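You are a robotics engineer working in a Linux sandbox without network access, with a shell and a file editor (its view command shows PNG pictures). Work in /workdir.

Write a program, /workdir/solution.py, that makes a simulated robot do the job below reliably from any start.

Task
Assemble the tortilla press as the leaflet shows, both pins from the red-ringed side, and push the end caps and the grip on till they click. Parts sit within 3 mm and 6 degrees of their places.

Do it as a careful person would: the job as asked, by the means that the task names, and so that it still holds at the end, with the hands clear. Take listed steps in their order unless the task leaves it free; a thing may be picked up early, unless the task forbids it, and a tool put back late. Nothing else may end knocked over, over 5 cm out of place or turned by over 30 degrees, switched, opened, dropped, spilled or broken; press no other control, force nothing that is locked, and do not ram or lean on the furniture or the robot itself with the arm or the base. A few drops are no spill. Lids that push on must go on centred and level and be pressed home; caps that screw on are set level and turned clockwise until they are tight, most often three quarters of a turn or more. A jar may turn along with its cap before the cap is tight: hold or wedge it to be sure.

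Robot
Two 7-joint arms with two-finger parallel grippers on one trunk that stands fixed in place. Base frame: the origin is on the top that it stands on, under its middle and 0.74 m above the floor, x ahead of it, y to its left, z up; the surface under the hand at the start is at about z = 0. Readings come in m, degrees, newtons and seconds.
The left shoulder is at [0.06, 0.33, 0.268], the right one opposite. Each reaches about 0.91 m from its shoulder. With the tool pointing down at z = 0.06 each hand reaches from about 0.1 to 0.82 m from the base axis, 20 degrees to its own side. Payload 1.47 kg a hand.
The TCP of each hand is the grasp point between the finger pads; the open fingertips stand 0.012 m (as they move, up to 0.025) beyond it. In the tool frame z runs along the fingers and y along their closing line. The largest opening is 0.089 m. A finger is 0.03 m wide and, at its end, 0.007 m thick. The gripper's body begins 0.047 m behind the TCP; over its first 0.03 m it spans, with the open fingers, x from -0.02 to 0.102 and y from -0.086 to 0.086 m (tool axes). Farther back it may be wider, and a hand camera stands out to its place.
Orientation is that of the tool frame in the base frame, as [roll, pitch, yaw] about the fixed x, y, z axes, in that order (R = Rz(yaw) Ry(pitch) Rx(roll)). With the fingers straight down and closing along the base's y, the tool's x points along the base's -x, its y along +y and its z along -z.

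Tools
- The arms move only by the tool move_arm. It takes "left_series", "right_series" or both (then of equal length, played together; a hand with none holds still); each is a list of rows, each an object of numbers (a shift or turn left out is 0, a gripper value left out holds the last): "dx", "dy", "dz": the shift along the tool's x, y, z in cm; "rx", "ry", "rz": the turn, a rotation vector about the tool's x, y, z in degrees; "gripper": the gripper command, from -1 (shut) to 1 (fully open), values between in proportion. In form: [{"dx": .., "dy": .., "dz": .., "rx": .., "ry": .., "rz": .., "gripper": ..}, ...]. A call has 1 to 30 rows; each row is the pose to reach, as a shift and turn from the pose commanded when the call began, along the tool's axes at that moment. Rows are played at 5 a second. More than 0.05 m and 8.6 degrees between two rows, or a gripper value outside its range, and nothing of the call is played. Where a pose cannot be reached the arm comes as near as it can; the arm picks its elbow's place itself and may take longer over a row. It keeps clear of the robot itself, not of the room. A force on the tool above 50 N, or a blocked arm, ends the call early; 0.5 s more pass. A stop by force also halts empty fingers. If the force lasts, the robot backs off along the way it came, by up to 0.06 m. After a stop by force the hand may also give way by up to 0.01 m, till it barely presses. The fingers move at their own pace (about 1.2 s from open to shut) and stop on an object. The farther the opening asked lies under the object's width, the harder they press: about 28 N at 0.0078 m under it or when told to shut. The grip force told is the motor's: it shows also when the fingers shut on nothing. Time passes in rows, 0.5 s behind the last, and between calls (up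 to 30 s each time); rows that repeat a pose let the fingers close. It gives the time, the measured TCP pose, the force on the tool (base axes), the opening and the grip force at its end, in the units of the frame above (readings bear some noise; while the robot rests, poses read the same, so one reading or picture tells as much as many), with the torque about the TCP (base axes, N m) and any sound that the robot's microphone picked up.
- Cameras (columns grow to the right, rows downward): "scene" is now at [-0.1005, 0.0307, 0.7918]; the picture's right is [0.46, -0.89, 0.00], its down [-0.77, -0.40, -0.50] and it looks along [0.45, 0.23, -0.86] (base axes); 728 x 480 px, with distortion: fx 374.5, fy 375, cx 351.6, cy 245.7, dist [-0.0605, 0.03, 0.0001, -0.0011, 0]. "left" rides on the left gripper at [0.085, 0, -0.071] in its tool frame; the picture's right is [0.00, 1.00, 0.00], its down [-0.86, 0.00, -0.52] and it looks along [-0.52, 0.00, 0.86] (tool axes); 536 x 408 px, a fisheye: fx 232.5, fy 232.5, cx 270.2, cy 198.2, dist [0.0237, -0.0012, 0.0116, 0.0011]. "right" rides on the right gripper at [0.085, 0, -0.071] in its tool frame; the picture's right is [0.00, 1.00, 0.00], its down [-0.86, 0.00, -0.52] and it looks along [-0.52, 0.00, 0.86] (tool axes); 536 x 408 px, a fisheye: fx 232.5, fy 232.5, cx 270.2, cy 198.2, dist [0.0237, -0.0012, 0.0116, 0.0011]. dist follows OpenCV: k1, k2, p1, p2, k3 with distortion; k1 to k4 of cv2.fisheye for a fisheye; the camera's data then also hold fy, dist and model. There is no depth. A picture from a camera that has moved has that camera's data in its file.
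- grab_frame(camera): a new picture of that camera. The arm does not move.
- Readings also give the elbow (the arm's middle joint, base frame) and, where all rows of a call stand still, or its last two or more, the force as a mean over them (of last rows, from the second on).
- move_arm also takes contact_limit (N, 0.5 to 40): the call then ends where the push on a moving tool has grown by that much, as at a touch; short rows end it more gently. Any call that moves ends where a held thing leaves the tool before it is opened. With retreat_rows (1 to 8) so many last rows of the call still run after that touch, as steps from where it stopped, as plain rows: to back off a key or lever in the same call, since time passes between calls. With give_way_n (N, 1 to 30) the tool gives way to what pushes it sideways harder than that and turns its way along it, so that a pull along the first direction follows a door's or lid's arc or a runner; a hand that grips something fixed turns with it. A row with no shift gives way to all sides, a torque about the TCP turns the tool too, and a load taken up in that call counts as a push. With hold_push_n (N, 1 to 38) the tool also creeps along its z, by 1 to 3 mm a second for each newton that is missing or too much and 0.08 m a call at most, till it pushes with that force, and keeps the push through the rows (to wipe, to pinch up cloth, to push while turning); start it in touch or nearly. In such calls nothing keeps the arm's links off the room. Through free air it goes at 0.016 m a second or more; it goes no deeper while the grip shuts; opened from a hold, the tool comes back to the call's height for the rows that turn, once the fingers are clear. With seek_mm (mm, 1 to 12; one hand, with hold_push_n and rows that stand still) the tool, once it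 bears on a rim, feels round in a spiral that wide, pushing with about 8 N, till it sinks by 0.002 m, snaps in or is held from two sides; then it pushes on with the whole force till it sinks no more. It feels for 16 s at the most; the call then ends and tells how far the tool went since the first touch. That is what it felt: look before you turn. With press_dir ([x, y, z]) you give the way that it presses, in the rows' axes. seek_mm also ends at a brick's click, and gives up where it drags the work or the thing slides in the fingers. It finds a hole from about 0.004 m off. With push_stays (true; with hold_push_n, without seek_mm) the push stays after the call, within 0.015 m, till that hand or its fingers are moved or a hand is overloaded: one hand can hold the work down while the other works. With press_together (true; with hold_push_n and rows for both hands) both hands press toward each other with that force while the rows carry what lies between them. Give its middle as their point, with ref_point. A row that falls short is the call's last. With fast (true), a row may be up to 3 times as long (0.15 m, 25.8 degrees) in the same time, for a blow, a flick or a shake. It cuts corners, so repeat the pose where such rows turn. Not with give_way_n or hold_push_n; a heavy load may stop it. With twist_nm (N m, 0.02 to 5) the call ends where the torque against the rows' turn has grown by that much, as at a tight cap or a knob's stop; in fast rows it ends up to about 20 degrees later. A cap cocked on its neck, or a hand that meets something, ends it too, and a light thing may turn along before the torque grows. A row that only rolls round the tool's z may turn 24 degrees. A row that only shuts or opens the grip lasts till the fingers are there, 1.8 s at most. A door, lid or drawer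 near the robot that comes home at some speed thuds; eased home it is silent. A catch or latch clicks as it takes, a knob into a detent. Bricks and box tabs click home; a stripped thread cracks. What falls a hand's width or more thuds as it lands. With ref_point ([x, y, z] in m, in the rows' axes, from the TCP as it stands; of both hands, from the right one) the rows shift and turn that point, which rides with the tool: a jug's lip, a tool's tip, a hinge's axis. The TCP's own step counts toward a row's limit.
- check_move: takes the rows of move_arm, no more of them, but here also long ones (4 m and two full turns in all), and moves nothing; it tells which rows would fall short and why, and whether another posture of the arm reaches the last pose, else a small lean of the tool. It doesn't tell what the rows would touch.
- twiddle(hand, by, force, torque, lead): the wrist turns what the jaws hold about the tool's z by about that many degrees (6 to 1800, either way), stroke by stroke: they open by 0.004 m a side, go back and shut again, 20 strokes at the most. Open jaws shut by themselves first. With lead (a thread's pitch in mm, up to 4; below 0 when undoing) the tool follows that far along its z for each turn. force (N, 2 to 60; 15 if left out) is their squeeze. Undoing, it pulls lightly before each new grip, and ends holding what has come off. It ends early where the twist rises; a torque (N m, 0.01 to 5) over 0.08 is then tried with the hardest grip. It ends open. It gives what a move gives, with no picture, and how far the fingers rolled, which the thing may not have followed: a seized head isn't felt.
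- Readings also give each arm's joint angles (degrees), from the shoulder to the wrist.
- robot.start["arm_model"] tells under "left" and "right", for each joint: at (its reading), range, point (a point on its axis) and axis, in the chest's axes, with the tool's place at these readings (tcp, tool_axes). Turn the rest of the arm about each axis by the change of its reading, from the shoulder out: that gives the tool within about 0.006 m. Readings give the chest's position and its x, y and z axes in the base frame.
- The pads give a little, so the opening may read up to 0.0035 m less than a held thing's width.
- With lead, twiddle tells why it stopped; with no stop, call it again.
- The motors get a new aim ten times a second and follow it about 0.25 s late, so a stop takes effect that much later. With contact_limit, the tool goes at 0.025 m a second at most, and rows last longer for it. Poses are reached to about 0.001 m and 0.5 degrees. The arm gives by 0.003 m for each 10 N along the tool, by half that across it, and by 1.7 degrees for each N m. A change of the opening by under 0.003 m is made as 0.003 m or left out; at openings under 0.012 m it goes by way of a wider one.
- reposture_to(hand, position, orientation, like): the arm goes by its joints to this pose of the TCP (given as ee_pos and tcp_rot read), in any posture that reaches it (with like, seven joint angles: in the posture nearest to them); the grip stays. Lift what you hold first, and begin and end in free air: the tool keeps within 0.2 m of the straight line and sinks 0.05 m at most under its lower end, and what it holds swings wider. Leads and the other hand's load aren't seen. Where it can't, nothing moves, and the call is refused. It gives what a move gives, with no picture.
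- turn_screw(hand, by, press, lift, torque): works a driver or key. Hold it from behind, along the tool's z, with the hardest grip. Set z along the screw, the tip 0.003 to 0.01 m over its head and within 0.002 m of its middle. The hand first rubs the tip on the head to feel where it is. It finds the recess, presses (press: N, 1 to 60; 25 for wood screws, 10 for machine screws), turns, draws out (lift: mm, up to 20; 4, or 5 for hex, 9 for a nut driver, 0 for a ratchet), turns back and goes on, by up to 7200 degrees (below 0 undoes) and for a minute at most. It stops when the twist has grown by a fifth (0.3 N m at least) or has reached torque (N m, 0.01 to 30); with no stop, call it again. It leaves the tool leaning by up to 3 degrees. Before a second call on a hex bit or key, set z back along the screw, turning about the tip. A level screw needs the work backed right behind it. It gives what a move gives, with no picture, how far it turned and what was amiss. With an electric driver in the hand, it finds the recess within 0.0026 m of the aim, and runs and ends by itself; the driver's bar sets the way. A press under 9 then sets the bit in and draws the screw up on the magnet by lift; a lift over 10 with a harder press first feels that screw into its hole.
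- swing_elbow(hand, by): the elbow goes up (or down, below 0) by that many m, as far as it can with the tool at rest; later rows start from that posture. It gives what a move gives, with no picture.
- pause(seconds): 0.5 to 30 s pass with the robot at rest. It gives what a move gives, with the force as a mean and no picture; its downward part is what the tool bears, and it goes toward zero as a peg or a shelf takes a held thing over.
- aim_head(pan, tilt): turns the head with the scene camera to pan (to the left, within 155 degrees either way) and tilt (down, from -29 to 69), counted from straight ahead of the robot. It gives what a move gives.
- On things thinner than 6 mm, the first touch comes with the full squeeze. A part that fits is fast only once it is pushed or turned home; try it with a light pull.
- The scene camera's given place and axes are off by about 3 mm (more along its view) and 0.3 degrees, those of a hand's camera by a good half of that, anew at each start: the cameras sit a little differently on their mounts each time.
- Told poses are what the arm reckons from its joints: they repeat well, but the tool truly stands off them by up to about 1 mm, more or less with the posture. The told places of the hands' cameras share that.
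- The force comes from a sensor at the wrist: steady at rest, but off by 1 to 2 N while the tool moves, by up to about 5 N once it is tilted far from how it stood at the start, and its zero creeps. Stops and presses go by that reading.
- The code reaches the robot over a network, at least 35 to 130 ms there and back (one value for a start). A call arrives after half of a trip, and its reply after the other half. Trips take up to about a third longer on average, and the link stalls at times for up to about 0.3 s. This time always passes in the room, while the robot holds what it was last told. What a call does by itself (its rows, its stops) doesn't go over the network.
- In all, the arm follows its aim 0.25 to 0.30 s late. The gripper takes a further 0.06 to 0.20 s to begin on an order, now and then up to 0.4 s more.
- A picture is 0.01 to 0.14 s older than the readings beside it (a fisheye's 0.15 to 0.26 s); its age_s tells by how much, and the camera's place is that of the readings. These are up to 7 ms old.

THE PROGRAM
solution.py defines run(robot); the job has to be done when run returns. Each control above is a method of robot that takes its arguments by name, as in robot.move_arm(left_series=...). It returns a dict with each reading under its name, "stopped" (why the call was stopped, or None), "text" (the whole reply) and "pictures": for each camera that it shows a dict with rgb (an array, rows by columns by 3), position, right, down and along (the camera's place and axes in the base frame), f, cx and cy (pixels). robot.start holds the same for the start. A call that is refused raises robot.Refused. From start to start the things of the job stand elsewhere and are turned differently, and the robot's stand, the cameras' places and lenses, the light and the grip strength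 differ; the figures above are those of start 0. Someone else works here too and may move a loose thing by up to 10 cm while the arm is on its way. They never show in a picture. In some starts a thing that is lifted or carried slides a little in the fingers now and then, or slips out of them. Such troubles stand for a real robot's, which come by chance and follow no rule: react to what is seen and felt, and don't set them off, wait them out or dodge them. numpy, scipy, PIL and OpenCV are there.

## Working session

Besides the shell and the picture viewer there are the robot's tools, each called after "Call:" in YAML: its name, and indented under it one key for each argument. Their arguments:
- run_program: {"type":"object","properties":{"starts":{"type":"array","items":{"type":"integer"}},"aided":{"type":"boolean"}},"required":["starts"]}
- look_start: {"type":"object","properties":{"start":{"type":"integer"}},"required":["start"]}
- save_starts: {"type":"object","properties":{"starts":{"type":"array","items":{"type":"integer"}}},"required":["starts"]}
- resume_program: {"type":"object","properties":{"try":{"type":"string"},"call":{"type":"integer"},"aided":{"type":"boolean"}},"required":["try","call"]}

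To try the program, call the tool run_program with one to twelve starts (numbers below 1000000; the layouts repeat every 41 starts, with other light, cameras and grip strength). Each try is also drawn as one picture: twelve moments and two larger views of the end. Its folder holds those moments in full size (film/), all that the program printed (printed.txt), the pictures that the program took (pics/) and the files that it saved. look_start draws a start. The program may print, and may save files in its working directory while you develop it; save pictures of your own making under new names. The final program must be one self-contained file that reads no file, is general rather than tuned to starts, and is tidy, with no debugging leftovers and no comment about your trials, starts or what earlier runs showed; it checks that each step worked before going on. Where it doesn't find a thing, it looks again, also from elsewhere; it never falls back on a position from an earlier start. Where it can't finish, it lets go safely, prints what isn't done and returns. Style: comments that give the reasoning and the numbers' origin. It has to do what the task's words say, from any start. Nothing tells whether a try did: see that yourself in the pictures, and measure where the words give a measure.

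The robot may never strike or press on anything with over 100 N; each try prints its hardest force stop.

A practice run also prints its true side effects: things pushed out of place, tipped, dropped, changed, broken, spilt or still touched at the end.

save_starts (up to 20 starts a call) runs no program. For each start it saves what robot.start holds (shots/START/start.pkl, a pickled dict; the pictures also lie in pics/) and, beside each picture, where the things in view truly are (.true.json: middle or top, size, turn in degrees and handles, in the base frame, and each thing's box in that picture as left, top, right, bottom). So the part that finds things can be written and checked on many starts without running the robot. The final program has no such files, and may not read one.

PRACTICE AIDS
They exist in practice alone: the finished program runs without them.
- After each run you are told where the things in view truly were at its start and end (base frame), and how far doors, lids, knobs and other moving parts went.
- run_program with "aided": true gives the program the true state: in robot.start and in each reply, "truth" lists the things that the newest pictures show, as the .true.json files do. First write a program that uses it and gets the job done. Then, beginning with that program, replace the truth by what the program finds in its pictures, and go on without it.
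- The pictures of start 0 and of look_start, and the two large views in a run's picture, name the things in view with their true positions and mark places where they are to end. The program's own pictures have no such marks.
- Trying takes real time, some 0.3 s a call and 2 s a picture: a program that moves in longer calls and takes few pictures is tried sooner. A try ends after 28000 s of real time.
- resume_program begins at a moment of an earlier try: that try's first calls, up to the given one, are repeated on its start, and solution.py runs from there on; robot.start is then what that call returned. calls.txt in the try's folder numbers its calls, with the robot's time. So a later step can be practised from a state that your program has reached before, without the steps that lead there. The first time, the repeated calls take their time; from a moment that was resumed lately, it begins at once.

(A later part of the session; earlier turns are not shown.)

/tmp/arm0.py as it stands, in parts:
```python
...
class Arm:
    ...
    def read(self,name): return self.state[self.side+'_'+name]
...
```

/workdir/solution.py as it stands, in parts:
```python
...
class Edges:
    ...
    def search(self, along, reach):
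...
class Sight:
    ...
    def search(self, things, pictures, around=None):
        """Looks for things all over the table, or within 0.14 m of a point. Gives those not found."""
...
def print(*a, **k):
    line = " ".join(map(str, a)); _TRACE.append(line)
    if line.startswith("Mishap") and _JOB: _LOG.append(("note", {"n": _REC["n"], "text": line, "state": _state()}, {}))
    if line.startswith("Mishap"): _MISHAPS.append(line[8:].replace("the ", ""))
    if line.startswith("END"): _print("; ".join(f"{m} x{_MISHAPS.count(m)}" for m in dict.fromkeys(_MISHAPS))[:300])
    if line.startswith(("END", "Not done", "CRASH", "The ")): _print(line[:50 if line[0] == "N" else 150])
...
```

```bash
cd /workdir && cat tools/build.py && wc -l src/* && cat src/k_job.py
```

```text
import glob,sys,os
s=''.join(open(f).read() for f in sorted(glob.glob('/workdir/src/*.py')))
if 'final' not in sys.argv:
    for a in sys.argv[1:]: s+=open(f'/workdir/tools/test_{a}.py').read()
    s+=open('/workdir/tools/recorder.py').read()
open('/workdir/solution.py','w').write(s); compile(s,'solution.py','exec'); print(len(s.splitlines()),'lines')
   118 src/a_geom.py
   117 src/b_solids.py
    60 src/c_parts.py
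   198 src/d_camera.py
   104 src/e_search.py
   117 src/f_body.py
   213 src/g_room.py
   282 src/h_arm.py
   247 src/i_plan.py
   373 src/j_sight.py
   439 src/k_job.py
  2268 total


# ----------------------------------------------------------------------------
# The job
# ----------------------------------------------------------------------------

class Job:
    def __init__(self, robot):
        self.link, self.room = Link(robot), Room()
        self.arms = {side: Arm(self.link, self.room, side) for side in SHOULDER}
        for side, arm in self.arms.items():
            arm.other = self.arms[OTHER[side]]
        self.sight, self.planner = Sight(self.link, self.room, self.arms), Planner(self.room)

    def pick(self, arm, part, G, seat):
        """Grips the part and lifts it. Gives False, with the hand empty, if it lies otherwise than planned."""
        kind, planned, seated = part.kind, part.pose, part.carrier is not None
        for _ in range(3):
            before = part.pose
            arm.go(pose(HOVER) @ part.pose @ G, kind.opening, [part.pose @ G])
            picture = self.sight.look(arm.side)
            if self.sight.track_lying(part, picture) is False:
                self.sight.find(part, picture)
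                return False
            if np.any(np.greater(gap(planned, part.pose), (0.015, 15))):
                return False
            if np.all(np.less(gap(before, part.pose), (0.004, 4))):
                break
        # If the grip fails, the part is searched anew; a small one on the press can't have gone far.
        part.inspected = seated and kind not in LARGE
        if not arm.descend(part.pose @ G, 6):
            raise Mishap(f"the fingers met something on their way down to the {part.name}")
        width = arm.grip()
        # The lever's bar is 11.4 mm wide and 15 mm high, so the jaws tell if it has fallen on its side.
        # On the press it may also lie on an edge; it settles on a face when it is laid on the table.
        rolled = kind is LEVERS and 14.2 * MM < width < (21 if seated else 17) * MM
        if abs(width - kind.width) > 2.2 * MM and not rolled:
            raise Mishap(f"the fingers didn't close on the {part.name}")
        arm.load, part.inspected, part.bound, part.home = part, True, False, None if seated else part.pose
        part.put(part.pose, arm)
        # What is already on the press has to come off the way that it went on.
        if seated and not arm.line(moved(arm.pose, seat.outward(self.room.base.pose)), 0.004, contact_limit=8):
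            self.leave(arm, self.room.base)
            raise Mishap(f"the {part.name} doesn't come off the press")
        arm.lift(0.045)
        if rolled and not seated:
            self.roll_over(arm)
        return arm.load is part

    def roll_over(self, arm):
        """No hand can turn the lever by a right angle close to the table. So it is passed to the other
        hand, which lays it down upright."""
        lever, taker = arm.load, arm.other
        lever.put(lever.pose @ shift(z=-2.3 * MM), arm)
        giving, taking, T = self.planner.handover(arm.side, lever)
        arm.go(giving)
        taker.go(taking @ shift(z=-0.05), LEVERS.opening + 6 * MM)
        if not taker.line(taking, 0.005, contact_limit=6) or abs(taker.grip() - LEVERS.width) > 2.2 * MM:
            taker.release(LEVERS.opening + 6 * MM)
            taker.line(taking @ shift(z=-0.05))
            raise Mishap("the other hand didn't get hold of the lever")
        arm.release(LEVERS.opening + 6 * MM)
        taker.load, lever.home = lever, None
        lever.put(T, taker)
        arm.line(giving @ shift(z=-0.05))
        self.lay(taker, self.planner.resting_place(taker.side, lever))
        lever.inspected = False

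    def leave(self, arm, carrier=None):
        part = arm.load
        arm.release(part.kind.opening)
        part.put(part.pose, carrier)
        arm.lift(0.045)

    def lay(self, arm, place):
        """Lays what the hand holds on the table."""
        part = arm.load
        arm.go(pose(HOVER) @ place @ inv(part.offset))
        part.inspected = self.sight.track_load(arm, self.sight.look(arm.side))
        self.lower(arm, place)
        self.leave(arm)
        part.put(place)

    def lower(self, arm, place):
        """Lowers the load till its weight is off the hand and it presses with some 3 N, for which the arm
        gives by up to 4 mm. Tells how far above its place it stopped. A mere brush may stop it too, so it
        goes on once more; a lever that has tipped in the fingers is then pressed level, which takes 4 N."""
        goal = place @ inv(arm.load.offset)
        near, below = pose(0.006 * UP) @ goal, pose(-0.004 * UP) @ goal
        for limit in {PLATES: (7, 7), LEVERS: (4, 9)}.get(arm.load.kind, (4, 4)):
            arm.follow(steps(arm.pose, near, 0.005) + steps(near, below, 0.002), contact_limit=limit)
            height = arm.load.pose[2, 3] - place[2, 3]
            if height < 0.003:
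                break
        return height

    def fetch(self, part, seat):
        """Gets the part into a hand that can bring it to its seat."""
        self.inspect_base()
        if isinstance(part.carrier, Arm):
            if part.bound:
                return part.carrier
            self.recover(lay_down=True)
        for _ in range(6):
            if not part.inspected:
                self.sight.inspect(part)
            ways, holds = self.planner.direct(part, seat), self.planner.holds(part)
            # Grey on grey, the lever's ends don't show well on the press; on the table they do.
            by_table = not ways or part.kind is LEVERS and part.carrier is not None
            if by_table or ways[0][0] > 2:
                aside = self.planner.lay_aside(part, seat, holds[:8]) if holds else None
                if aside and (by_table or aside[0] + (3 if part.kind is PINS else 1) < ways[0][0]):
                    _, side, G, place = aside
                    if self.pick(self.arms[side], part, G, seat):
                        self.lay(self.arms[side], place)
                    continue
            if not ways:
                part.inspected = part.carrier is not None
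                self.make_reachable()
                raise Mishap(f"no hand can take the {part.name} to its place")
            _, side, G = ways[0]
            if self.pick(self.arms[side], part, G, seat):
                part.bound = True
                return self.arms[side]
        raise Mishap(f"the {part.name} couldn't be taken up")

    def inspect_base(self):
        """After a search, the base's place is only roughly known. A disc in the hand would hide it."""
        if not self.room.base.inspected:
            self.recover(lay_down=any(part.carrier in self.arms.values() for part in self.room.parts[:2]))
            self.sight.inspect(self.room.base)

    def measure_base(self, picture):
        if self.sight.track_base(picture) is False:
            self.sight.find(self.room.base, picture)
            raise Mishap("the base wasn't where it had been")

    def present(self, arm, seat):
        way = seat.way(self.room.base.pose) @ inv(arm.load.offset)
        arm.go(way[0], then=way[1:])
        self.align(arm, seat)

    def align(self, arm, seat):
        """Brings the load to the stand-off before its seat. Load and press are measured in the same
        picture, so that the errors of the arm and the camera's place cancel."""
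        part, lever = arm.load, self.room.parts[2]
        for _ in range(4):
            picture = self.sight.look(arm.side)
            if self.sight.track_load(arm, picture) is False:
                raise Mishap(f"the {part.name} doesn't sit in the fingers as it should")
            self.measure_base(picture)
            press = self.room.base.pose
            if part.kind is GRIPS:
                # The lever has play on its pin, so the grip is lined up with the lever itself.
                lever.offset = flat(*lever.offset[:2, 3], yaw_of(lever.offset), LEVER_SEAT.pose[2, 3])
                self.sight.track(lever, picture, (0.5, 0.5, 0, 0, 0, 0.7), (1, 1, 0, 0, 0, 3))
                press = lever.pose @ inv(LEVER_SEAT.pose)
            goal = seat.way(press)[1] @ inv(part.offset)
            distance, angle = gap(arm.pose, goal)
            if not arm.descend(goal, 5):
                raise Mishap(f"the {part.name} met something before its place")
            if distance < 0.003 and angle < 2:
                break

    def let_go(self, arm, seat):
        """Leaves the load on the press and looks from above whether it stays in its seat."""
        part, base = arm.load, self.room.base
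        self.leave(arm, base)
        part.put(base.pose @ seat.pose, base)
        picture = self.sight.look(arm.side)
        self.measure_base(picture)
        if not self.sight.track(part, picture, (1.5, 1.5, 0, 0, 0, 1), (6, 6, 0, 0, 0, 5)):
            self.sight.find(part, picture)
            raise Mishap(f"the {part.name} didn't stay on the press")
        if not seat.holds(part):
            raise Mishap(f"the {part.name} isn't quite in its place")

    def lay_in(self, part, seat):
        """Liner, plate and lever are lowered into their seats. If a lug or an eye lands on an ear,
        it is tried 2 mm (1 degree about the dish's middle) to either side."""
        base, aim = self.room.base, seat
        arm = self.fetch(part, seat)
        self.present(arm, seat)
        for turned in (1, -1, None):
            arm.way_out = arm.pose
            if self.lower(arm, base.pose @ aim.pose) < 0.003:
                return self.let_go(arm, seat)
            arm.draw_back()
            if turned:
                aim = seat.at(turn("z", turned) @ seat.pose)
                self.align(arm, aim)
        raise Mishap(f"the {part.name} stopped above its seat")

    def slide(self, arm, seat, force, beyond):
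        """Pushes the load along its axis to its seat. Tells by how much it stopped short."""
        place = self.room.base.pose @ seat.pose
        inward = -unit(seat.outward(self.room.base.pose))
        if arm.way_out is None:
            arm.way_out = arm.pose
        arm.line(moved(place, beyond * inward) @ inv(arm.load.offset), 0.004, contact_limit=force)
        return (place - arm.measured @ arm.load.offset)[:3, 3] @ inward

    def insert_pin(self, pin, k):
        """A pin slides in loosely; 5 N is less than moves the press. The camera looks down on its tip and
        tells its height least well, so a tip that meets the ear is tried higher and lower."""
        hinged, seat = self.room.parts[1 + k], PIN_SEATS[k]
        if pin.carrier is not self.room.base and not SEATS[1 + k].holds(hinged):
            self.recover(lay_down=True)
            self.lay_in(hinged, SEATS[1 + k])
        arm, aim, blocked = self.fetch(pin, seat), seat, 0
        self.present(arm, seat)
        for tipped in (2.5, -2.5, 5, 8, None):
            short = self.slide(arm, aim, 5, 0.001)
            # Under 30 mm short, the tip is through the hinged part, and only has to find the far ear's hole.
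            if 0.003 < short < 0.03:
                short = self.slide(arm, aim, 7, 0.002)
            # From above, a pin that has ridden up onto the ears looks like one that is through them.
            if short < 0.003 and arm.caught():
                return self.let_go(arm, seat)
            arm.draw_back()
            # 35 to 55 mm short, the tip is through the ear, and it is the hinged part that is in its way.
            blocked += 0.035 < short < 0.055
            if blocked == 2:
                self.recover(lay_down=True)
                self.lay_in(hinged, SEATS[1 + k])
                break
            if tipped:
                aim = seat.at(seat.pose @ turn("y", tipped))
                self.align(arm, aim)
        raise Mishap("the pin didn't go through")

    def track_pin(self, pin, k, picture):
        """In its ears, a pin can only have slid along them."""
        guesses = ((self.room.base.pose @ PIN_SEATS[k].pose @ shift(out * MM), 8, 0.1) for out in range(0, 25, 5))
        return self.sight.track(pin, picture, (2, 0.5, 0.3, 0, 0, 0.5), (6, 0.5, 0.3, 0, 0, 2), guesses=guesses)

    def put_cap(self, pin, cap, k):
        """The cap goes on up to its catch and then takes the loose pin along for the last 2 mm. If the pin
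        has gone farther, the cap isn't on and would fall off; it is then tried higher and lower."""
        seat = CAP_SEATS[k]
        for raised in (0, 0.8, -0.8):
            if not PIN_SEATS[k].holds(pin):
                self.recover(lay_down=True)
                self.insert_pin(pin, k)
            arm, aim = self.fetch(cap, seat), seat.at(shift(z=raised * MM) @ seat.pose)
            self.present(arm, aim)
            short = self.slide(arm, aim, 5, 0)
            seen = self.track_pin(pin, k, self.sight.look(arm.side))
            if seen and short + (pin.offset - PIN_SEATS[k].pose)[0, 3] < 0.006:
                return self.let_go(arm, seat)
            arm.draw_back()
            self.track_pin(pin, k, self.sight.look(arm.side))
        raise Mishap("the cap didn't go onto the pin")

    def worker(self, tools, opening):
        """The arm and the one of these tool poses at the press that suit each other best."""
        ways = [(cost + 0.5 * gap(arm.pose, self.room.base.pose @ G)[0], arm, G) for arm in self.arms.values()
                for cost, G in zip(self.planner.working(arm.side, tools, opening), tools)]
        cost, arm, G = min(ways, key=lambda way: way[0])
        if not np.isfinite(cost):
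            self.make_reachable()
            raise Mishap("no hand reaches its place at the press")
        return arm, G

    def click_cap(self, pin, cap, tools):
        """The cap's catch takes more force than would push the press away, so one hand squeezes
        the pin's head and the cap together."""
        base = self.room.base
        self.inspect_base()
        arm, G = self.worker(tools, OPEN)
        arm.go(pose(0.7 * HOVER) @ base.pose @ G, OPEN, [base.pose @ G])
        picture = self.sight.look(arm.side)
        self.measure_base(picture)
        for part in (pin, cap):
            self.sight.track(part, picture, (1.5, 0.5, 0.3, 0, 0, 0.5), (6, 0.5, 0.3, 0, 0, 2))
        head, end = pin.offset[0, 3] + PIN.high[0], cap.offset[0, 3] + CAP.low[0]
        if not arm.descend(base.pose @ shift((head + end) / 2) @ G, 4):
            raise Mishap("the jaws didn't go over the pin and its cap")
        self.link.heard = ""
        length = arm.grip()
        # The pair may have play between the ears; it is left with the pin's head against its ear.
        arm.line(base.pose @ shift(-0.001) @ G, 0.002)
        arm.release(OPEN)
        arm.lift(0.05)
        # Clicked together they measure 81.3 mm in the jaws, loose 2 mm more.
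        if "snap" not in self.link.heard and not 0.0795 < length < 0.0822:
            raise Mishap("the cap didn't click")

    def push_grip(self, grip):
        """The grip clicks at 16 N and the press slides at 9 N, so the other hand holds it by an ear."""
        base, lever, seat = self.room.base, self.room.parts[2], GRIP_SEAT
        arm = self.fetch(grip, seat)
        holder = arm.other
        costs = self.planner.holding(arm.side, base.pose @ seat.pose @ inv(grip.offset))[0]
        if not np.isfinite(costs.min()):
            raise Mishap("the other hand can't hold the press")
        G = HOLDS[costs.argmin()]
        self.present(arm, seat)
        holder.go(pose(HOVER) @ base.pose @ G, HOLD_OPENING)
        self.measure_base(self.sight.look(holder.side))
        if not holder.descend(base.pose @ G, 6):
            raise Mishap("the fingers met something on their way down to the ear")
        holder.grip()
        # The spigot's taper catches the grip from 2 mm off; if it doesn't, the grip is tried all round that.
        for across, up in ((0, 0), (0, 2.5), (0, -2.5), (2.5, 1), (-2.5, 1), (0, 5)):
            aim = seat.at(shift(across * MM, 0, up * MM) @ seat.pose)
            self.align(arm, aim)
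            if self.slide(arm, aim.at(lever.offset @ inv(LEVER_SEAT.pose) @ aim.pose), 8, -0.045) < 0.05:
                break
            arm.draw_back()
        else:
            raise Mishap("the grip didn't go onto the lever")
        if self.slide(arm, seat, 10, -0.006) > 0.012:
            raise Mishap("the grip sticks on the lever")
        # Both arms give by some 0.5 mm for each newton, so the hand aims well beyond the seat.
        self.link.heard = ""
        for beyond in (0.012, 0.016, 0.020, 0.025):
            self.slide(arm, seat, 28, beyond)
            if "snap" in self.link.heard or arm.push > 27:
                break
        arm.ease()
        if "snap" not in self.link.heard:
            raise Mishap("the grip didn't click")
        arm.release(grip.kind.opening)
        grip.put(base.pose @ seat.pose, base)
        holder.release(HOLD_OPENING)
        holder.lift(0.06)
        arm.lift(0.06)

    def true_up(self, part, seat):
        """Plate and lever have some degrees of play on their pins. Only from straight above can a sideways
        offset be told from a height. A part that is off by over 1.3 mm of the 3 mm allowed is drawn straight."""
        base = self.room.base
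        self.inspect_base()
        arm, G = self.worker([seat.pose @ G for G in part.kind.grasps], part.kind.opening)
        for _ in range(4):
            arm.go(pose(HOVER) @ base.pose @ G, part.kind.opening, [base.pose @ G])
            picture = self.sight.look(arm.side)
            self.measure_base(picture)
            if not self.sight.track(part, picture, (1.5, 1.5, 0, 0, 0, 1), (6, 3, 0, 0, 0, 5)):
                raise Mishap(f"the {part.name} doesn't show in its place")
            if abs(apply(part.offset - seat.pose, part.kind.middle)[0]) < 1.3 * MM:
                arm.lift(0.04)
                return
            start = part.pose @ inv(seat.pose) @ G
            if not arm.descend(start, 6):
                raise Mishap(f"the fingers met something on their way down to the {part.name}")
            arm.grip()
            # Only the swing is undone: along the press, the pin holds the part.
            along = apply(inv(base.pose), start[:3, 3])[1] - G[1, 3]
            arm.line(base.pose @ shift(0, along) @ G, 0.002)
            arm.release(part.kind.opening)
            part.put(base.pose @ seat.pose, base)
            arm.lift(0.045)
        raise Mishap(f"the {part.name} doesn't stay straight")

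    def make_reachable(self):
        """Draws the press to where the arms get at both its hinges and at the lever's end. That can be done
        as long as the lever's pin isn't in the jaws' way."""
        if self.room.parts[5].carrier:
            return
        for thing in [self.room.base] + self.room.parts:
            if not thing.inspected:
                self.sight.inspect(thing)
        for _ in range(3):
            way = self.planner.work_place()
            if way is None:
                return
            side, G, places = way
            arm, base = self.arms[side], self.room.base
            arm.go(pose(1.5 * HOVER) @ base.pose @ G, TOW_OPENING, np.array(places[::3]) @ G)
            self.measure_base(self.sight.look(side))
            goal = base.pose @ G
            if not arm.descend(goal, 6):
                raise Mishap("the fingers met something on their way down to the base")
            arm.grip()
            arm.follow([goal @ inv(G) @ inv(places[0]) @ T @ G for T in places[1:] + places[-1:]])
            place = arm.measured @ inv(G)
            base.put(flat(*place[:2, 3], yaw_of(place)))
            arm.release(TOW_OPENING)
            arm.lift(0.075)
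            base.inspected = False
            picture = self.sight.view(apply(base.pose, BASE.hull), UP, 0.14) or self.sight.look(side)
            base.inspected = bool(self.sight.track_base(picture))
            self.inspect_base()
            self.sight.track(self.room.parts[1], picture, (1.5, 1.5, 0, 0, 0, 1), (6, 6, 0, 0, 0, 3))

    def recover(self, lay_down):
        """Gets both hands out of the work. A load stays in its hand, unless it is to be gripped anew."""
        for arm in sorted(self.arms.values(), key=lambda arm: arm.load is None):
            if arm.load is None and (arm.gripping or arm.opening < 0.02):
                arm.release(max(arm.opening + 14 * MM, 0.035))
            elif arm.load and not arm.draw_back():
                self.leave(arm, self.room.base)
            if arm.pose[2, 3] < 0.11:
                arm.lift(0.12 - arm.pose[2, 3])
        for arm in self.arms.values():
            if arm.met is not None:
                spot, arm.met = arm.met, None
                self.sight.review(spot)
            if arm.load and lay_down:
                self.lay(arm, self.planner.resting_place(arm.side, arm.load))

    def attempt(self, step, *arguments):
        for count in range(8):
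            try:
                if count:
                    self.recover(lay_down=count % 2 == 0)
                return step(*arguments)
            except Mishap as mishap:
                print("Mishap:", mishap)
                trouble = mishap
        raise trouble

    def assemble(self):
        liner, plate, lever, grip, *small = self.room.parts
        tasks = [("find the parts", self.sight.survey), ("lay in the liner", self.lay_in, liner, LINER_SEAT),
                 ("lay on the plate", self.lay_in, plate, PLATE_SEAT), ("place the press", self.make_reachable)]
        for k, hinge in enumerate(("plate", "lever")):
            pin, cap = small[k], small[2 + k]
            tasks += [("lay in the lever", self.lay_in, lever, LEVER_SEAT)] * k
            tasks += [(f"pin the {hinge}", self.insert_pin, pin, k),
                      (f"cap the {hinge}'s pin", self.put_cap, pin, cap, k),
                      (f"click the {hinge}'s cap", self.click_cap, pin, cap, SQUEEZES[k])]
        tasks += [("push on the grip", self.push_grip, grip), ("true up the plate", self.true_up, plate, PLATE_SEAT),
                  ("true up the lever", self.true_up, grip, GRIP_SEAT)]
        for k, (_, *step) in enumerate(tasks):
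            try:
                self.attempt(*step)
            except Mishap:
                print("Not done:", ", ".join(task[0] for task in tasks[k:]))
                with contextlib.suppress(Mishap):
                    self.attempt(self.recover, True)
                return
        print("Done: the press is assembled.")


def run(robot):
    Job(robot).assemble()
```

```bash
cd /workdir && python3 tools/build.py final && awk 'length>120{print FILENAME": "FNR}' solution.py; python3 - <<'E'
import ast,re,collections
s=open('/workdir/solution.py').read(); t=ast.parse(s)
defs=set()
for n in ast.walk(t):
    if isinstance(n,(ast.FunctionDef,ast.ClassDef)): defs.add(n.name)
    if isinstance(n,(ast.Import,ast.ImportFrom)):
        for a in n.names: defs.add((a.asname or a.name).split('.')[0])
for n in t.body:
    if isinstance(n,ast.Assign):
        for m in ast.walk(n):
            if isinstance(m,ast.Name) and isinstance(m.ctx,ast.Store): defs.add(m.id)
for n in ast.walk(t):
    if isinstance(n,ast.Attribute) and isinstance(n.ctx,ast.Store): defs.add(n.attr)
for d in sorted(defs):
    if len(re.findall(r'\b'+d+r'\b',s))<2: print('once:',d)
print([l for l in s.splitlines() if re.search(r'\b(truth|open\(|pickle|trial|start \d|earlier run|TODO|debug)',l)])
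print([l.strip() for l in s.splitlines() if 'print(' in l])
E
sed -n 1,40p solution.py; cat tools/endcheck.py
```

```text
2268 lines
once: run
['        """How far the points are from the shape at least; close to the truth if less than `within`."""']
['def footprint(self, shape, T, size, tone=None):', 'inside = self.footprint(shape, turn("z", yaw) @ pose(-middle), size, "red" if channel == RED else None)', 'print("Mishap:", mishap)', 'print("Not done:", ", ".join(task[0] for task in tasks[k:]))', 'print("Done: the press is assembled.")']
"""Assembles the tortilla press in the leaflet's order: liner, plate, its pin and cap, lever, its pin and cap, grip.

The things are found by their colours against the wooden table, and measured by fitting models of their edges
to the pictures. Each part is measured before it is gripped, in the fingers together with the press before it
goes in, and once more when it is let go. Caps and the grip count as on when they have clicked.
A step that goes wrong raises a Mishap and is tried again from what is then seen.
"""

import contextlib
import copy
import functools
import itertools

import cv2
import numpy as np
from scipy import ndimage, optimize
from scipy.spatial.transform import Rotation

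MM = 0.001
UP = np.array([0.0, 0.0, 1.0])


# ----------------------------------------------------------------------------
# Poses (4 x 4 matrices; metres and degrees)
# ----------------------------------------------------------------------------

def pose(p=(0, 0, 0), rot=None):
    T = np.eye(4)
    T[:3, 3] = p
    if rot is not None:
        T[:3, :3] = rot
    return T


def shift(x=0.0, y=0.0, z=0.0):
    return pose((x, y, z))


def turn(axis, degrees):
    c, s = np.cos(np.radians(degrees)), np.sin(np.radians(degrees))
"""stdin: start; base x y yaw; liner x y z yaw; plate; lever; pin; pin; grip; cap; cap (mm). Prints errors in the press's frame."""
import sys,numpy as np
NOM=[('liner',[(16.5,0,35)]),('plate',[(0,-20,41)]),('lever',[(0,2,62)]),('pin',[(1,-115,38.5),(1,115,61.5)]),('pin',[(1,-115,38.5),(1,115,61.5)]),
     ('grip',[(0,-97,62)]),('cap',[(-32.5,-115,38.5),(-32.5,115,61.5)]),('cap',[(-32.5,-115,38.5),(-32.5,115,61.5)])]
for line in sys.stdin:
    if not line.strip(): continue
    s,b,*parts=[list(map(float,x.split())) for x in line.split(';')]
    best=None
    for d in (-.5,-.25,0,.25,.5):   # the base's turn is told in whole degrees
        a=np.radians(b[2]+d); R=np.array([[np.cos(a),-np.sin(a),0],[np.sin(a),np.cos(a),0],[0,0,1]])
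        es=[min((R.T@(np.array(p[:3])-[*b[:2],0])-np.array(q) for q in noms),key=np.linalg.norm) for (n,noms),p in zip(NOM,parts)]
        c=sum(es[k][0]**2 for k in (3,4))
        if best is None or c<best[0]: best=c,es
    print(int(s[0]),' '.join(f"{n} {np.linalg.norm(e):.1f}"+(f"/{(p[3]-b[2]+180)%360-180:.0f}°" if len(p)>3 else '') for (n,_),e,p in zip(NOM,best[1],parts)))
```

Call:
run_program:
  starts: [349,350,351,352,353,354,355,356,357,358,359,360]
  aided: false

```text
start 349: the program ran to its end; ended at 559 s after 350 calls; force stops 0; side effects: none; picture: runs/044_start349/film.png
truly, at the start (base frame, m): tortilla press base middle [0.373, -0.151, 0.036], turned -43.0 degrees; press liner middle [0.529, -0.263, 0.011], turned -135.0 degrees; pressing plate middle [0.249, 0.041, 0.013], turned 47.0 degrees; press lever middle [0.169, 0.19, 0.008], turned -50.0 degrees; press pin middle [0.682, -0.343, 0.02], turned 42.0 degrees; press pin middle [0.725, -0.303, 0.02], turned -137.0 degrees; lever grip middle [0.032, 0.156, 0.011], turned -15.0 degrees; end cap middle [0.384, -0.387, 0.01], turned -76.0 degrees; end cap middle [0.528, -0.485, 0.01], turned -32.0 degrees; leaflet middle [0.64, -0.007, 0.133], turned -49.0 degrees; pin rest middle [0.699, -0.318, 0.011], turned -47.0 degrees
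truly, at the end (base frame, m): tortilla press base middle [0.375, -0.148, 0.036], turned -43.0 degrees; press liner middle [0.387, -0.158, 0.035], turned -44.0 degrees; pressing plate middle [0.362, -0.163, 0.041], turned -44.0 degrees; press lever middle [0.376, -0.147, 0.062], turned -43.0 degrees; press pin middle [0.297, -0.232, 0.038], turned 47.0 degrees; press pin middle [0.456, -0.066, 0.061], turned -133.0 degrees; lever grip middle [0.309, -0.219, 0.062], turned -43.0 degrees; end cap middle [0.273, -0.209, 0.038], turned -134.0 degrees; end cap middle [0.431, -0.043, 0.061], turned 47.0 degrees; leaflet middle [0.64, -0.007, 0.133], turned -49.0 degrees; pin rest middle [0.699, -0.318, 0.011], turned -48.0 degrees
truly, parts that move: stove front left knob turns from 180 (shut) to 0 (open) degrees: 180 at the start, 180 to 180 on the way, 180 at the end
Mishap: the left elbow came too near the wall
Done: the press is assembled.

start 350: the program ran to its end; ended at 409 s after 255 calls; force stops 0; side effects: none; picture: runs/044_start350/film.png
truly, at the start (base frame, m): tortilla press base middle [0.44, -0.161, 0.036], turned -90.0 degrees; press liner middle [0.426, -0.364, 0.011], turned -177.0 degrees; pressing plate middle [0.431, 0.05, 0.013], turned -99.0 degrees; press lever middle [0.317, 0.195, 0.008], turned -90.0 degrees; press pin middle [0.408, -0.541, 0.02], turned 22.0 degrees; press pin middle [0.463, -0.519, 0.02], turned -158.0 degrees; lever grip middle [0.318, 0.274, 0.011], turned -77.0 degrees; end cap middle [0.295, -0.383, 0.01], turned -113.0 degrees; end cap middle [0.278, -0.453, 0.01], turned -114.0 degrees; stove front left knob middle [0.186, -0.885, 0.117], turned to 180.0 degrees (shut 180.0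, open 0.0); leaflet middle [0.684, -0.15, 0.133], turned -90.0 degrees; pin rest middle [0.433, -0.524, 0.011], turned -68.0 degrees
truly, at the end (base frame, m): tortilla press base middle [0.443, -0.161, 0.036], turned -89.0 degrees; press liner middle [0.444, -0.176, 0.035], turned -89.0 degrees; pressing plate middle [0.423, -0.161, 0.041], turned -89.0 degrees; press lever middle [0.445, -0.161, 0.062], turned -89.0 degrees; press pin middle [0.328, -0.164, 0.038], turned 1.0 degrees; press pin middle [0.558, -0.161, 0.061], turned -179.0 degrees; lever grip middle [0.346, -0.162, 0.062], turned -89.0 degrees; end cap middle [0.328, -0.13, 0.038], turned -179.0 degrees; end cap middle [0.558, -0.128, 0.061], turned -179.0 degrees; leaflet middle [0.684, -0.15, 0.133], turned -90.0 degrees; pin rest middle [0.433, -0.523, 0.011], turned -69.0 degrees
truly, parts that move: stove front left knob turns from 180 (shut) to 0 (open) degrees: 180 at the start, 180 to 180 on the way, 180 at the end
Done: the press is assembled.

start 351: the program ran to its end; ended at 624 s after 336 calls; force stops 0; side effects: none; picture: runs/044_start351/film.png
truly, at the start (base frame, m): tortilla press base middle [0.262, 0.253, 0.036], turned -94.0 degrees; press liner middle [0.276, 0.053, 0.011], turned -174.0 degrees; pressing plate middle [0.204, 0.479, 0.013], turned -90.0 degrees; press lever middle [0.198, 0.597, 0.008], turned -90.0 degrees; press pin middle [0.439, -0.069, 0.02], turned 18.0 degrees; press pin middle [0.495, -0.051, 0.02], turned -162.0 degrees; lever grip middle [0.398, 0.671, 0.011], turned -86.0 degrees; end cap middle [0.128, -0.029, 0.01], turned -68.0 degrees; end cap middle [0.238, -0.152, 0.01], turned -90.0 degrees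; pin rest middle [0.465, -0.054, 0.011], turned -72.0 degrees; leaflet middle [0.552, 0.364, 0.133], turned -86.0 degrees
truly, at the end (base frame, m): tortilla press base middle [0.305, 0.135, 0.036], turned -81.0 degrees; press liner middle [0.308, 0.119, 0.035], turned -81.0 degrees; pressing plate middle [0.285, 0.132, 0.041], turned -81.0 degrees; press lever middle [0.306, 0.136, 0.062], turned -80.0 degrees; press pin middle [0.192, 0.114, 0.039], turned 9.0 degrees; press pin middle [0.419, 0.152, 0.061], turned -171.0 degrees; lever grip middle [0.209, 0.119, 0.062], turned -80.0 degrees; end cap middle [0.186, 0.148, 0.039], turned 10.0 degrees; end cap middle [0.413, 0.186, 0.061], turned -171.0 degrees; pin rest middle [0.465, -0.054, 0.011], turned -72.0 degrees; leaflet middle [0.552, 0.364, 0.133], turned -86.0 degrees
truly, parts that move: stove front left knob turns from 180 (shut) to 0 (open) degrees: 180 at the start, 180 to 180 on the way, 180 at the end
Mishap: the plate isn't quite in its place
Mishap: the plate slipped out of the fingers
Done: the press is assembled.

start 352: the program ran to its end; ended at 545 s after 315 calls; force stops 0; side effects: none; picture: runs/044_start352/film.png
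truly, at the start (base frame, m): tortilla press base middle [0.301, 0.246, 0.036], turned -90.0 degrees; press liner middle [0.267, 0.037, 0.011], turned 176.0 degrees; pressing plate middle [0.358, 0.46, 0.013], turned -85.0 degrees; press lever middle [0.345, 0.62, 0.008], turned -90.0 degrees; press pin middle [0.346, -0.157, 0.02], turned 35.0 degrees; press pin middle [0.395, -0.123, 0.02], turned -145.0 degrees; lever grip middle [0.287, 0.672, 0.011], turned -114.0 degrees; end cap middle [0.25, -0.088, 0.01], turned -106.0 degrees; end cap middle [0.212, -0.174, 0.01], turned -89.0 degrees; pin rest middle [0.367, -0.134, 0.011], turned -55.0 degrees; leaflet middle [0.584, 0.25, 0.133], turned -90.0 degrees
truly, at the end (base frame, m): tortilla press base middle [0.343, 0.089, 0.036], turned -93.0 degrees; press liner middle [0.342, 0.074, 0.035], turned -93.0 degrees; pressing plate middle [0.323, 0.09, 0.041], turned -93.0 degrees; press lever middle [0.344, 0.09, 0.062], turned -93.0 degrees; press pin middle [0.228, 0.094, 0.039], turned -3.0 degrees; press pin middle [0.458, 0.082, 0.062], turned 178.0 degrees; lever grip middle [0.245, 0.095, 0.062], turned -93.0 degrees; end cap middle [0.46, 0.116, 0.062], turned -179.0 degrees; end cap middle [0.23, 0.128, 0.039], turned -4.0 degrees; pin rest middle [0.366, -0.135, 0.011], turned -55.0 degrees; leaflet middle [0.584, 0.25, 0.133], turned -90.0 degrees
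Mishap: the liner slipped out of the fingers
Done: the press is assembled.

start 353: the program ran to its end; ended at 595 s after 367 calls; force stops 0; side effects: none; picture: runs/044_start353/film.png
truly, at the start (base frame, m): tortilla press base middle [0.389, -0.116, 0.036], turned -43.0 degrees; press liner middle [0.488, -0.306, 0.011], turned -132.0 degrees; pressing plate middle [0.212, 0.037, 0.013], turned -47.0 degrees; press lever middle [0.178, 0.186, 0.008], turned -46.0 degrees; press pin middle [0.692, -0.332, 0.02], turned 69.0 degrees; press pin middle [0.713, -0.277, 0.02], turned -111.0 degrees; lever grip middle [0.077, 0.162, 0.011], turned -47.0 degrees; end cap middle [0.529, -0.464, 0.01], turned -9.0 degrees; end cap middle [0.592, -0.435, 0.01], turned -61.0 degrees; leaflet middle [0.613, 0.058, 0.133], turned -46.0 degrees; pin rest middle [0.697, -0.302, 0.011], turned -21.0 degrees
truly, at the end (base frame, m): tortilla press base middle [0.354, -0.065, 0.036], turned -39.0 degrees; press liner middle [0.368, -0.075, 0.035], turned -39.0 degrees; pressing plate middle [0.342, -0.081, 0.041], turned -39.0 degrees; press lever middle [0.355, -0.064, 0.062], turned -39.0 degrees; press pin middle [0.283, -0.155, 0.038], turned 51.0 degrees; press pin middle [0.428, 0.023, 0.061], turned -129.0 degrees; lever grip middle [0.294, -0.142, 0.062], turned -39.0 degrees; end cap middle [0.257, -0.134, 0.038], turned -129.0 degrees; end cap middle [0.402, 0.044, 0.061], turned -129.0 degrees; leaflet middle [0.613, 0.058, 0.133], turned -46.0 degrees
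truly, parts that move: stove front left knob turns from 180 (shut) to 0 (open) degrees: 180 at the start, 180 to 180 on the way, 180 at the end
Mishap: the liner slipped out of the fingers
Mishap: the liner slipped out of the fingers
Mishap: the liner slipped out of the fingers
Mishap: the base wasn't where it had been
Done: the press is assembled.

start 354: the program ran to its end; ended at 567 s after 338 calls; force stops 0; side effects: none; picture: runs/044_start354/film.png
truly, at the start (base frame, m): tortilla press base middle [0.276, 0.236, 0.036], turned -88.0 degrees; press liner middle [0.296, 0.042, 0.011], turned 177.0 degrees; pressing plate middle [0.25, 0.473, 0.013], turned 0.0 degrees; press lever middle [0.259, 0.616, 0.008], turned -87.0 degrees; press pin middle [0.299, -0.108, 0.02], turned -31.0 degrees; press pin middle [0.35, -0.139, 0.02], turned 149.0 degrees; lever grip middle [0.225, 0.703, 0.011], turned -103.0 degrees; end cap middle [0.163, 0.03, 0.01], turned -97.0 degrees; end cap middle [0.188, -0.14, 0.01], turned -102.0 degrees; leaflet middle [0.573, 0.317, 0.133], turned -88.0 degrees; pin rest middle [0.328, -0.118, 0.011], turned -121.0 degrees
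truly, at the end (base frame, m): tortilla press base middle [0.321, 0.159, 0.036], turned -75.0 degrees; press liner middle [0.325, 0.145, 0.035], turned -74.0 degrees; pressing plate middle [0.302, 0.154, 0.041], turned -74.0 degrees; press lever middle [0.322, 0.16, 0.062], turned -74.0 degrees; press pin middle [0.211, 0.127, 0.038], turned 15.0 degrees; press pin middle [0.433, 0.188, 0.062], turned -163.0 degrees; lever grip middle [0.227, 0.133, 0.062], turned -74.0 degrees; end cap middle [0.423, 0.221, 0.062], turned -16.0 degrees; end cap middle [0.202, 0.16, 0.038], turned 16.0 degrees; pin rest middle [0.327, -0.117, 0.011], turned -122.0 degrees; leaflet middle [0.573, 0.317, 0.133], turned -88.0 degrees
truly, parts that move: stove front left knob turns from 180 (shut) to 0 (open) degrees: 180 at the start, 180 to 180 on the way, 180 at the end
Done: the press is assembled.

start 355: the program ran to its end; ended at 467 s after 288 calls; force stops 0; side effects: none; picture: runs/044_start355/film.png
truly, at the start (base frame, m): tortilla press base middle [0.368, 0.123, 0.036], turned -133.0 degrees; press liner middle [0.236, -0.027, 0.011], turned 132.0 degrees; pressing plate middle [0.503, 0.293, 0.013], turned -134.0 degrees; press lever middle [0.554, 0.459, 0.008], turned -137.0 degrees; press pin middle [0.101, -0.163, 0.02], turned -45.0 degrees; press pin middle [0.143, -0.204, 0.02], turned 136.0 degrees; lever grip middle [0.696, 0.447, 0.011], turned -165.0 degrees; end cap middle [0.166, -0.123, 0.01], turned -138.0 degrees; end cap middle [0.123, -0.085, 0.01], turned -112.0 degrees; leaflet middle [0.581, -0.034, 0.133], turned -131.0 degrees; pin rest middle [0.127, -0.179, 0.011], turned -134.0 degrees
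truly, at the end (base frame, m): tortilla press base middle [0.37, 0.121, 0.036], turned -133.0 degrees; press liner middle [0.359, 0.109, 0.035], turned -133.0 degrees; pressing plate middle [0.355, 0.135, 0.041], turned -133.0 degrees; press lever middle [0.371, 0.12, 0.062], turned -133.0 degrees; press pin middle [0.285, 0.199, 0.038], turned -43.0 degrees; press pin middle [0.453, 0.042, 0.062], turned 137.0 degrees; lever grip middle [0.299, 0.187, 0.062], turned -133.0 degrees; end cap middle [0.476, 0.066, 0.062], turned -45.0 degrees; end cap middle [0.308, 0.224, 0.038], turned -42.0 degrees; leaflet middle [0.581, -0.034, 0.133], turned -131.0 degrees; pin rest middle [0.126, -0.178, 0.011], turned -135.0 degrees
truly, parts that move: stove front left knob turns from 180 (shut) to 0 (open) degrees: 180 at the start, 180 to 180 on the way, 180 at the end
Done: the press is assembled.

start 356: the program ran to its end; ended at 481 s after 301 calls; force stops 0; side effects: none; picture: runs/044_start356/film.png
truly, at the start (base frame, m): tortilla press base middle [0.358, -0.15, 0.036], turned -39.0 degrees; press liner middle [0.521, -0.275, 0.011], turned -136.0 degrees; pressing plate middle [0.211, -0.002, 0.013], turned -45.0 degrees; press lever middle [0.147, 0.167, 0.008], turned -50.0 degrees; press pin middle [0.64, -0.355, 0.02], turned 14.0 degrees; press pin middle [0.697, -0.341, 0.02], turned -166.0 degrees; lever grip middle [0.039, 0.187, 0.011], turned -79.0 degrees; end cap middle [0.465, -0.44, 0.01], turned -16.0 degrees; end cap middle [0.535, -0.49, 0.01], turned -36.0 degrees; leaflet middle [0.585, 0.044, 0.133], turned -43.0 degrees; pin rest middle [0.667, -0.342, 0.011], turned -76.0 degrees
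truly, at the end (base frame, m): tortilla press base middle [0.359, -0.148, 0.036], turned -39.0 degrees; press liner middle [0.372, -0.159, 0.035], turned -39.0 degrees; pressing plate middle [0.346, -0.163, 0.041], turned -39.0 degrees; press lever middle [0.36, -0.147, 0.062], turned -39.0 degrees; press pin middle [0.287, -0.238, 0.038], turned 51.0 degrees; press pin middle [0.433, -0.06, 0.062], turned -129.0 degrees; lever grip middle [0.298, -0.224, 0.062], turned -39.0 degrees; end cap middle [0.407, -0.039, 0.062], turned -130.0 degrees; end cap middle [0.261, -0.217, 0.038], turned 52.0 degrees; leaflet middle [0.585, 0.044, 0.133], turned -43.0 degrees; pin rest middle [0.667, -0.342, 0.011], turned -76.0 degrees
truly, parts that move: stove front left knob turns from 180 (shut) to 0 (open) degrees: 180 at the start, 180 to 180 on the way, 180 at the end
Done: the press is assembled.

start 357: the program ran to its end; ended at 546 s after 322 calls; force stops 0; side effects: none; picture: runs/044_start357/film.png
truly, at the start (base frame, m): tortilla press base middle [0.392, -0.156, 0.036], turned -92.0 degrees; press liner middle [0.328, -0.353, 0.011], turned -176.0 degrees; pressing plate middle [0.434, 0.059, 0.013], turned -80.0 degrees; press lever middle [0.435, 0.196, 0.008], turned -83.0 degrees; press pin middle [0.529, -0.523, 0.02], turned 13.0 degrees; press pin middle [0.587, -0.51, 0.02], turned -167.0 degrees; lever grip middle [0.289, 0.265, 0.011], turned -99.0 degrees; end cap middle [0.267, -0.491, 0.01], turned -64.0 degrees; end cap middle [0.319, -0.528, 0.01], turned -72.0 degrees; pin rest middle [0.556, -0.51, 0.011], turned -77.0 degrees; leaflet middle [0.671, -0.223, 0.133], turned -89.0 degrees
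truly, at the end (base frame, m): tortilla press base middle [0.397, -0.156, 0.036], turned -92.0 degrees; press liner middle [0.397, -0.172, 0.035], turned -91.0 degrees; pressing plate middle [0.377, -0.156, 0.041], turned -92.0 degrees; press lever middle [0.399, -0.155, 0.062], turned -92.0 degrees; press pin middle [0.512, -0.162, 0.061], turned -2.0 degrees; press pin middle [0.282, -0.155, 0.038], turned 178.0 degrees; lever grip middle [0.3, -0.152, 0.062], turned -92.0 degrees; end cap middle [0.283, -0.121, 0.038], turned 178.0 degrees; end cap middle [0.513, -0.128, 0.061], turned -2.0 degrees; leaflet middle [0.671, -0.223, 0.133], turned -89.0 degrees
truly, parts that move: stove front left knob turns from 180 (shut) to 0 (open) degrees: 180 at the start, 180 to 180 on the way, 180 at the end
Mishap: the liner didn't stay on the press
Mishap: the base wasn't where it had been
Done: the press is assembled.

start 358: the program ran to its end; ended at 609 s after 369 calls; force stops 0; side effects: none; picture: runs/044_start358/film.png
truly, at the start (base frame, m): tortilla press base middle [0.372, -0.207, 0.036], turned -44.0 degrees; press liner middle [0.508, -0.353, 0.011], turned -129.0 degrees; pressing plate middle [0.201, -0.076, 0.013], turned -47.0 degrees; press lever middle [0.123, 0.023, 0.008], turned -43.0 degrees; press pin middle [0.744, -0.375, 0.02], turned 81.0 degrees; press pin middle [0.753, -0.317, 0.02], turned -99.0 degrees; lever grip middle [0.109, 0.176, 0.011], turned -46.0 degrees; end cap middle [0.46, -0.534, 0.01], turned -50.0 degrees; end cap middle [0.503, -0.586, 0.01], turned -14.0 degrees; leaflet middle [0.491, 0.05, 0.133], turned -51.0 degrees; pin rest middle [0.742, -0.345, 0.011], turned -9.0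 degrees
truly, at the end (base frame, m): tortilla press base middle [0.373, -0.204, 0.036], turned -44.0 degrees; press liner middle [0.385, -0.215, 0.035], turned -44.0 degrees; pressing plate middle [0.359, -0.218, 0.041], turned -44.0 degrees; press lever middle [0.374, -0.203, 0.062], turned -44.0 degrees; press pin middle [0.294, -0.287, 0.038], turned 46.0 degrees; press pin middle [0.455, -0.123, 0.061], turned -134.0 degrees; lever grip middle [0.305, -0.273, 0.062], turned -44.0 degrees; end cap middle [0.27, -0.264, 0.038], turned -134.0 degrees; end cap middle [0.43, -0.099, 0.061], turned -134.0 degrees; leaflet middle [0.491, 0.05, 0.133], turned -51.0 degrees
truly, parts that move: stove front left knob turns from 180 (shut) to 0 (open) degrees: 180 at the start, 180 to 180 on the way, 180 at the end
Done: the press is assembled.

start 359: the program ran to its end; ended at 554 s after 328 calls; force stops 0; side effects: none; picture: runs/044_start359/film.png
truly, at the start (base frame, m): tortilla press base middle [0.341, -0.26, 0.036], turned -90.0 degrees; press liner middle [0.361, -0.453, 0.011], turned -180.0 degrees; pressing plate middle [0.423, -0.062, 0.013], turned -88.0 degrees; press lever middle [0.358, 0.114, 0.008], turned -93.0 degrees; press pin middle [0.455, -0.641, 0.02], turned 38.0 degrees; press pin middle [0.501, -0.605, 0.02], turned -142.0 degrees; lever grip middle [0.403, 0.165, 0.011], turned -106.0 degrees; end cap middle [0.354, -0.584, 0.01], turned -58.0 degrees; end cap middle [0.228, -0.554, 0.01], turned -91.0 degrees; stove front left knob middle [0.186, -0.985, 0.117], turned to 180.0 degrees (shut 180.0, open 0.0); leaflet middle [0.657, -0.248, 0.133], turned -91.0 degrees; pin rest middle [0.474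, -0.618, 0.011], turned -52.0 degrees
truly, at the end (base frame, m): tortilla press base middle [0.343, -0.107, 0.036], turned -86.0 degrees; press liner middle [0.344, -0.124, 0.035], turned -85.0 degrees; pressing plate middle [0.323, -0.108, 0.041], turned -86.0 degrees; press lever middle [0.344, -0.105, 0.062], turned -86.0 degrees; press pin middle [0.228, -0.117, 0.039], turned 4.0 degrees; press pin middle [0.458, -0.099, 0.061], turned -175.0 degrees; lever grip middle [0.245, -0.113, 0.062], turned -86.0 degrees; end cap middle [0.226, -0.083, 0.039], turned 5.0 degrees; end cap middle [0.455, -0.066, 0.061], turned -176.0 degrees; leaflet middle [0.657, -0.248, 0.133], turned -91.0 degrees
truly, parts that move: stove front left knob turns from 180 (shut) to 0 (open) degrees: 180 at the start, 180 to 180 on the way, 180 at the end
Done: the press is assembled.

start 360: the program ran to its end; ended at 511 s after 313 calls; force stops 0; side effects: none; picture: runs/044_start360/film.png
truly, at the start (base frame, m): tortilla press base middle [0.383, -0.157, 0.036], turned -94.0 degrees; press liner middle [0.401, -0.354, 0.011], turned 177.0 degrees; pressing plate middle [0.446, 0.076, 0.013], turned -96.0 degrees; press lever middle [0.38, 0.212, 0.008], turned -84.0 degrees; press pin middle [0.438, -0.523, 0.02], turned 4.0 degrees; press pin middle [0.497, -0.518, 0.02], turned -175.0 degrees; lever grip middle [0.474, 0.278, 0.011], turned -76.0 degrees; end cap middle [0.273, -0.392, 0.01], turned -71.0 degrees; end cap middle [0.181, -0.472, 0.01], turned -92.0 degrees; stove front left knob middle [0.186, -0.885, 0.117], turned to 180.0 degrees (shut 180.0, open 0.0); leaflet middle [0.672, -0.136, 0.133], turned -90.0 degrees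; pin rest middle [0.467, -0.514, 0.011], turned -86.0 degrees
truly, at the end (base frame, m): tortilla press base middle [0.387, -0.158, 0.036], turned -94.0 degrees; press liner middle [0.386, -0.173, 0.035], turned -94.0 degrees; pressing plate middle [0.367, -0.156, 0.041], turned -94.0 degrees; press lever middle [0.389, -0.157, 0.062], turned -94.0 degrees; press pin middle [0.272, -0.151, 0.038], turned -4.0 degrees; lever grip middle [0.29, -0.151, 0.062], turned -94.0 degrees; end cap middle [0.274, -0.117, 0.038], turned -1.0 degrees; end cap middle [0.504, -0.133, 0.062], turned -7.0 degrees; pin rest middle [0.466, -0.514, 0.011], turned -86.0 degrees; leaflet middle [0.672, -0.136, 0.133], turned -90.0 degrees
truly, parts that move: stove front left knob turns from 180 (shut) to 0 (open) degrees: 180 at the start, 180 to 180 on the way, 180 at the end
Done: the press is assembled.
```

```bash
cd /workdir && cp solution.py exp/final_v2.py && python3 tools/endcheck.py <<'E'
349; 375 -148 -43; 387 -158 35 -44; 362 -163 41 -44; 376 -147 62 -43; 297 -232 38; 456 -66 61; 309 -219 62 -43; 273 -209 38; 431 -43 61
350; 443 -161 -89; 444 -176 35 -89; 423 -161 41 -89; 445 -161 62 -89; 328 -164 38; 558 -161 61; 346 -162 62 -89; 328 -130 38; 558 -128 61
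351; 305 135 -81; 308 119 35 -81; 285 132 41 -81; 306 136 62 -80; 192 114 39; 419 152 61; 209 119 62 -80; 186 148 39; 413 186 61
352; 343 89 -93; 342 74 35 -93; 323 90 41 -93; 344 90 62 -93; 228 94 39; 458 82 62; 245 95 62 -93; 460 116 62; 230 128 39
353; 354 -65 -39; 368 -75 35 -39; 342 -81 41 -39; 355 -64 62 -39; 283 -155 38; 428 23 61; 294 -142 62 -39; 257 -134 38; 402 44 61
354; 321 159 -75; 325 145 35 -74; 302 154 41 -74; 322 160 62 -74; 211 127 38; 433 188 62; 227 133 62 -74; 423 221 62; 202 160 38
355; 370 121 -133; 359 109 35 -133; 355 135 41 -133; 371 120 62 -133; 285 199 38; 453 42 62; 299 187 62 -133; 476 66 62; 308 224 38
356; 359 -148 -39; 372 -159 35 -39; 346 -163 41 -39; 360 -147 62 -39; 287 -238 38; 433 -60 62; 298 -224 62 -39; 407 -39 62; 261 -217 38
357; 397 -156 -92; 397 -172 35 -91; 377 -156 41 -92; 399 -155 62 -92; 512 -162 61; 282 -155 38; 300 -152 62 -92; 283 -121 38; 513 -128 61
358; 373 -204 -44; 385 -215 35 -44; 359 -218 41 -44; 374 -203 62 -44; 294 -287 38; 455 -123 61; 305 -273 62 -44; 270 -264 38; 430 -99 61
359; 343 -107 -86; 344 -124 35 -85; 323 -108 41 -86; 344 -105 62 -86; 228 -117 39; 458 -99 61; 245 -113 62 -86; 226 -83 39; 455 -66 61
360; 387 -158 -94; 386 -173 35 -94; 367 -156 41 -94; 389 -157 62 -94; 272 -151 38; 272 -151 38; 290 -151 62 -94; 274 -117 38; 504 -133 62
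E
echo "(360: second pin not in the list; first pin entered twice as a placeholder)"; ls runs/044_start360 runs/044_start360/film; grep -n "HOVER =" -B3 -A2 solution.py
```

```text
349 liner 1.4/-1° plate 0.9/-1° lever 0.6/0° pin 0.7 pin 1.4 grip 1.0/0° cap 0.9 cap 1.0
350 liner 1.7/0° plate 0.3/0° lever 0.0/0° pin 0.7 pin 0.7 grip 0.3/0° cap 0.7 cap 1.2
351 liner 0.4/0° plate 0.4/0° lever 1.2/1° pin 1.2 pin 1.2 grip 0.3/1° cap 0.5 cap 0.5
352 liner 1.5/0° plate 0.1/0° lever 1.5/0° pin 0.5 pin 0.5 grip 1.5/0° cap 0.9 cap 0.7
353 liner 1.3/0° plate 0.8/0° lever 0.6/0° pin 1.1 pin 0.8 grip 2.3/0° cap 1.2 cap 0.9
354 liner 1.9/1° plate 0.4/1° lever 1.0/1° pin 1.2 pin 1.0 grip 0.6/1° cap 0.8 cap 0.7
355 liner 0.3/0° plate 0.5/0° lever 0.6/0° pin 0.6 pin 0.7 grip 0.2/0° cap 0.7 cap 0.9
356 liner 0.6/0° plate 0.6/0° lever 0.6/0° pin 0.6 pin 0.8 grip 1.0/0° cap 0.9 cap 0.7
357 liner 0.7/1° plate 0.6/0° lever 1.1/0° pin 1.6 pin 1.6 grip 1.0/0° cap 1.1 cap 1.1
358 liner 0.6/0° plate 0.3/0° lever 0.6/0° pin 1.1 pin 0.9 grip 0.2/0° cap 1.2 cap 0.7
359 liner 0.6/1° plate 0.6/0° lever 2.1/0° pin 0.7 pin 0.6 grip 2.1/0° cap 0.8 cap 0.7
360 liner 1.5/0° plate 0.6/0° lever 1.1/0° pin 0.5 pin 0.5 grip 0.3/0° cap 0.9 cap 0.8
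(360: second pin not in the list; first pin entered twice as a placeholder)
runs/044_start360:
calls.txt
film
film.png
pics
printed.txt
solution.py

runs/044_start360/film:
00_0s.png
01_12s.png
02_51s.png
03_82s.png
04_105s.png
05_133s.png
06_179s.png
07_224s.png
08_278s.png
09_348s.png
10_433s.png
11_511s.png
1213-# Planning: which hand and grasp for each step, and where the press has to stand for them
1214-# ----------------------------------------------------------------------------
1215-
1216:HOVER = 0.05 * UP       # above a grasp: the fingertips are then clear of all loose parts
1217-NOWHERE = shift(z=-1)   # where a thing is supposed to be when it shouldn't count as an obstacle
1218-
```

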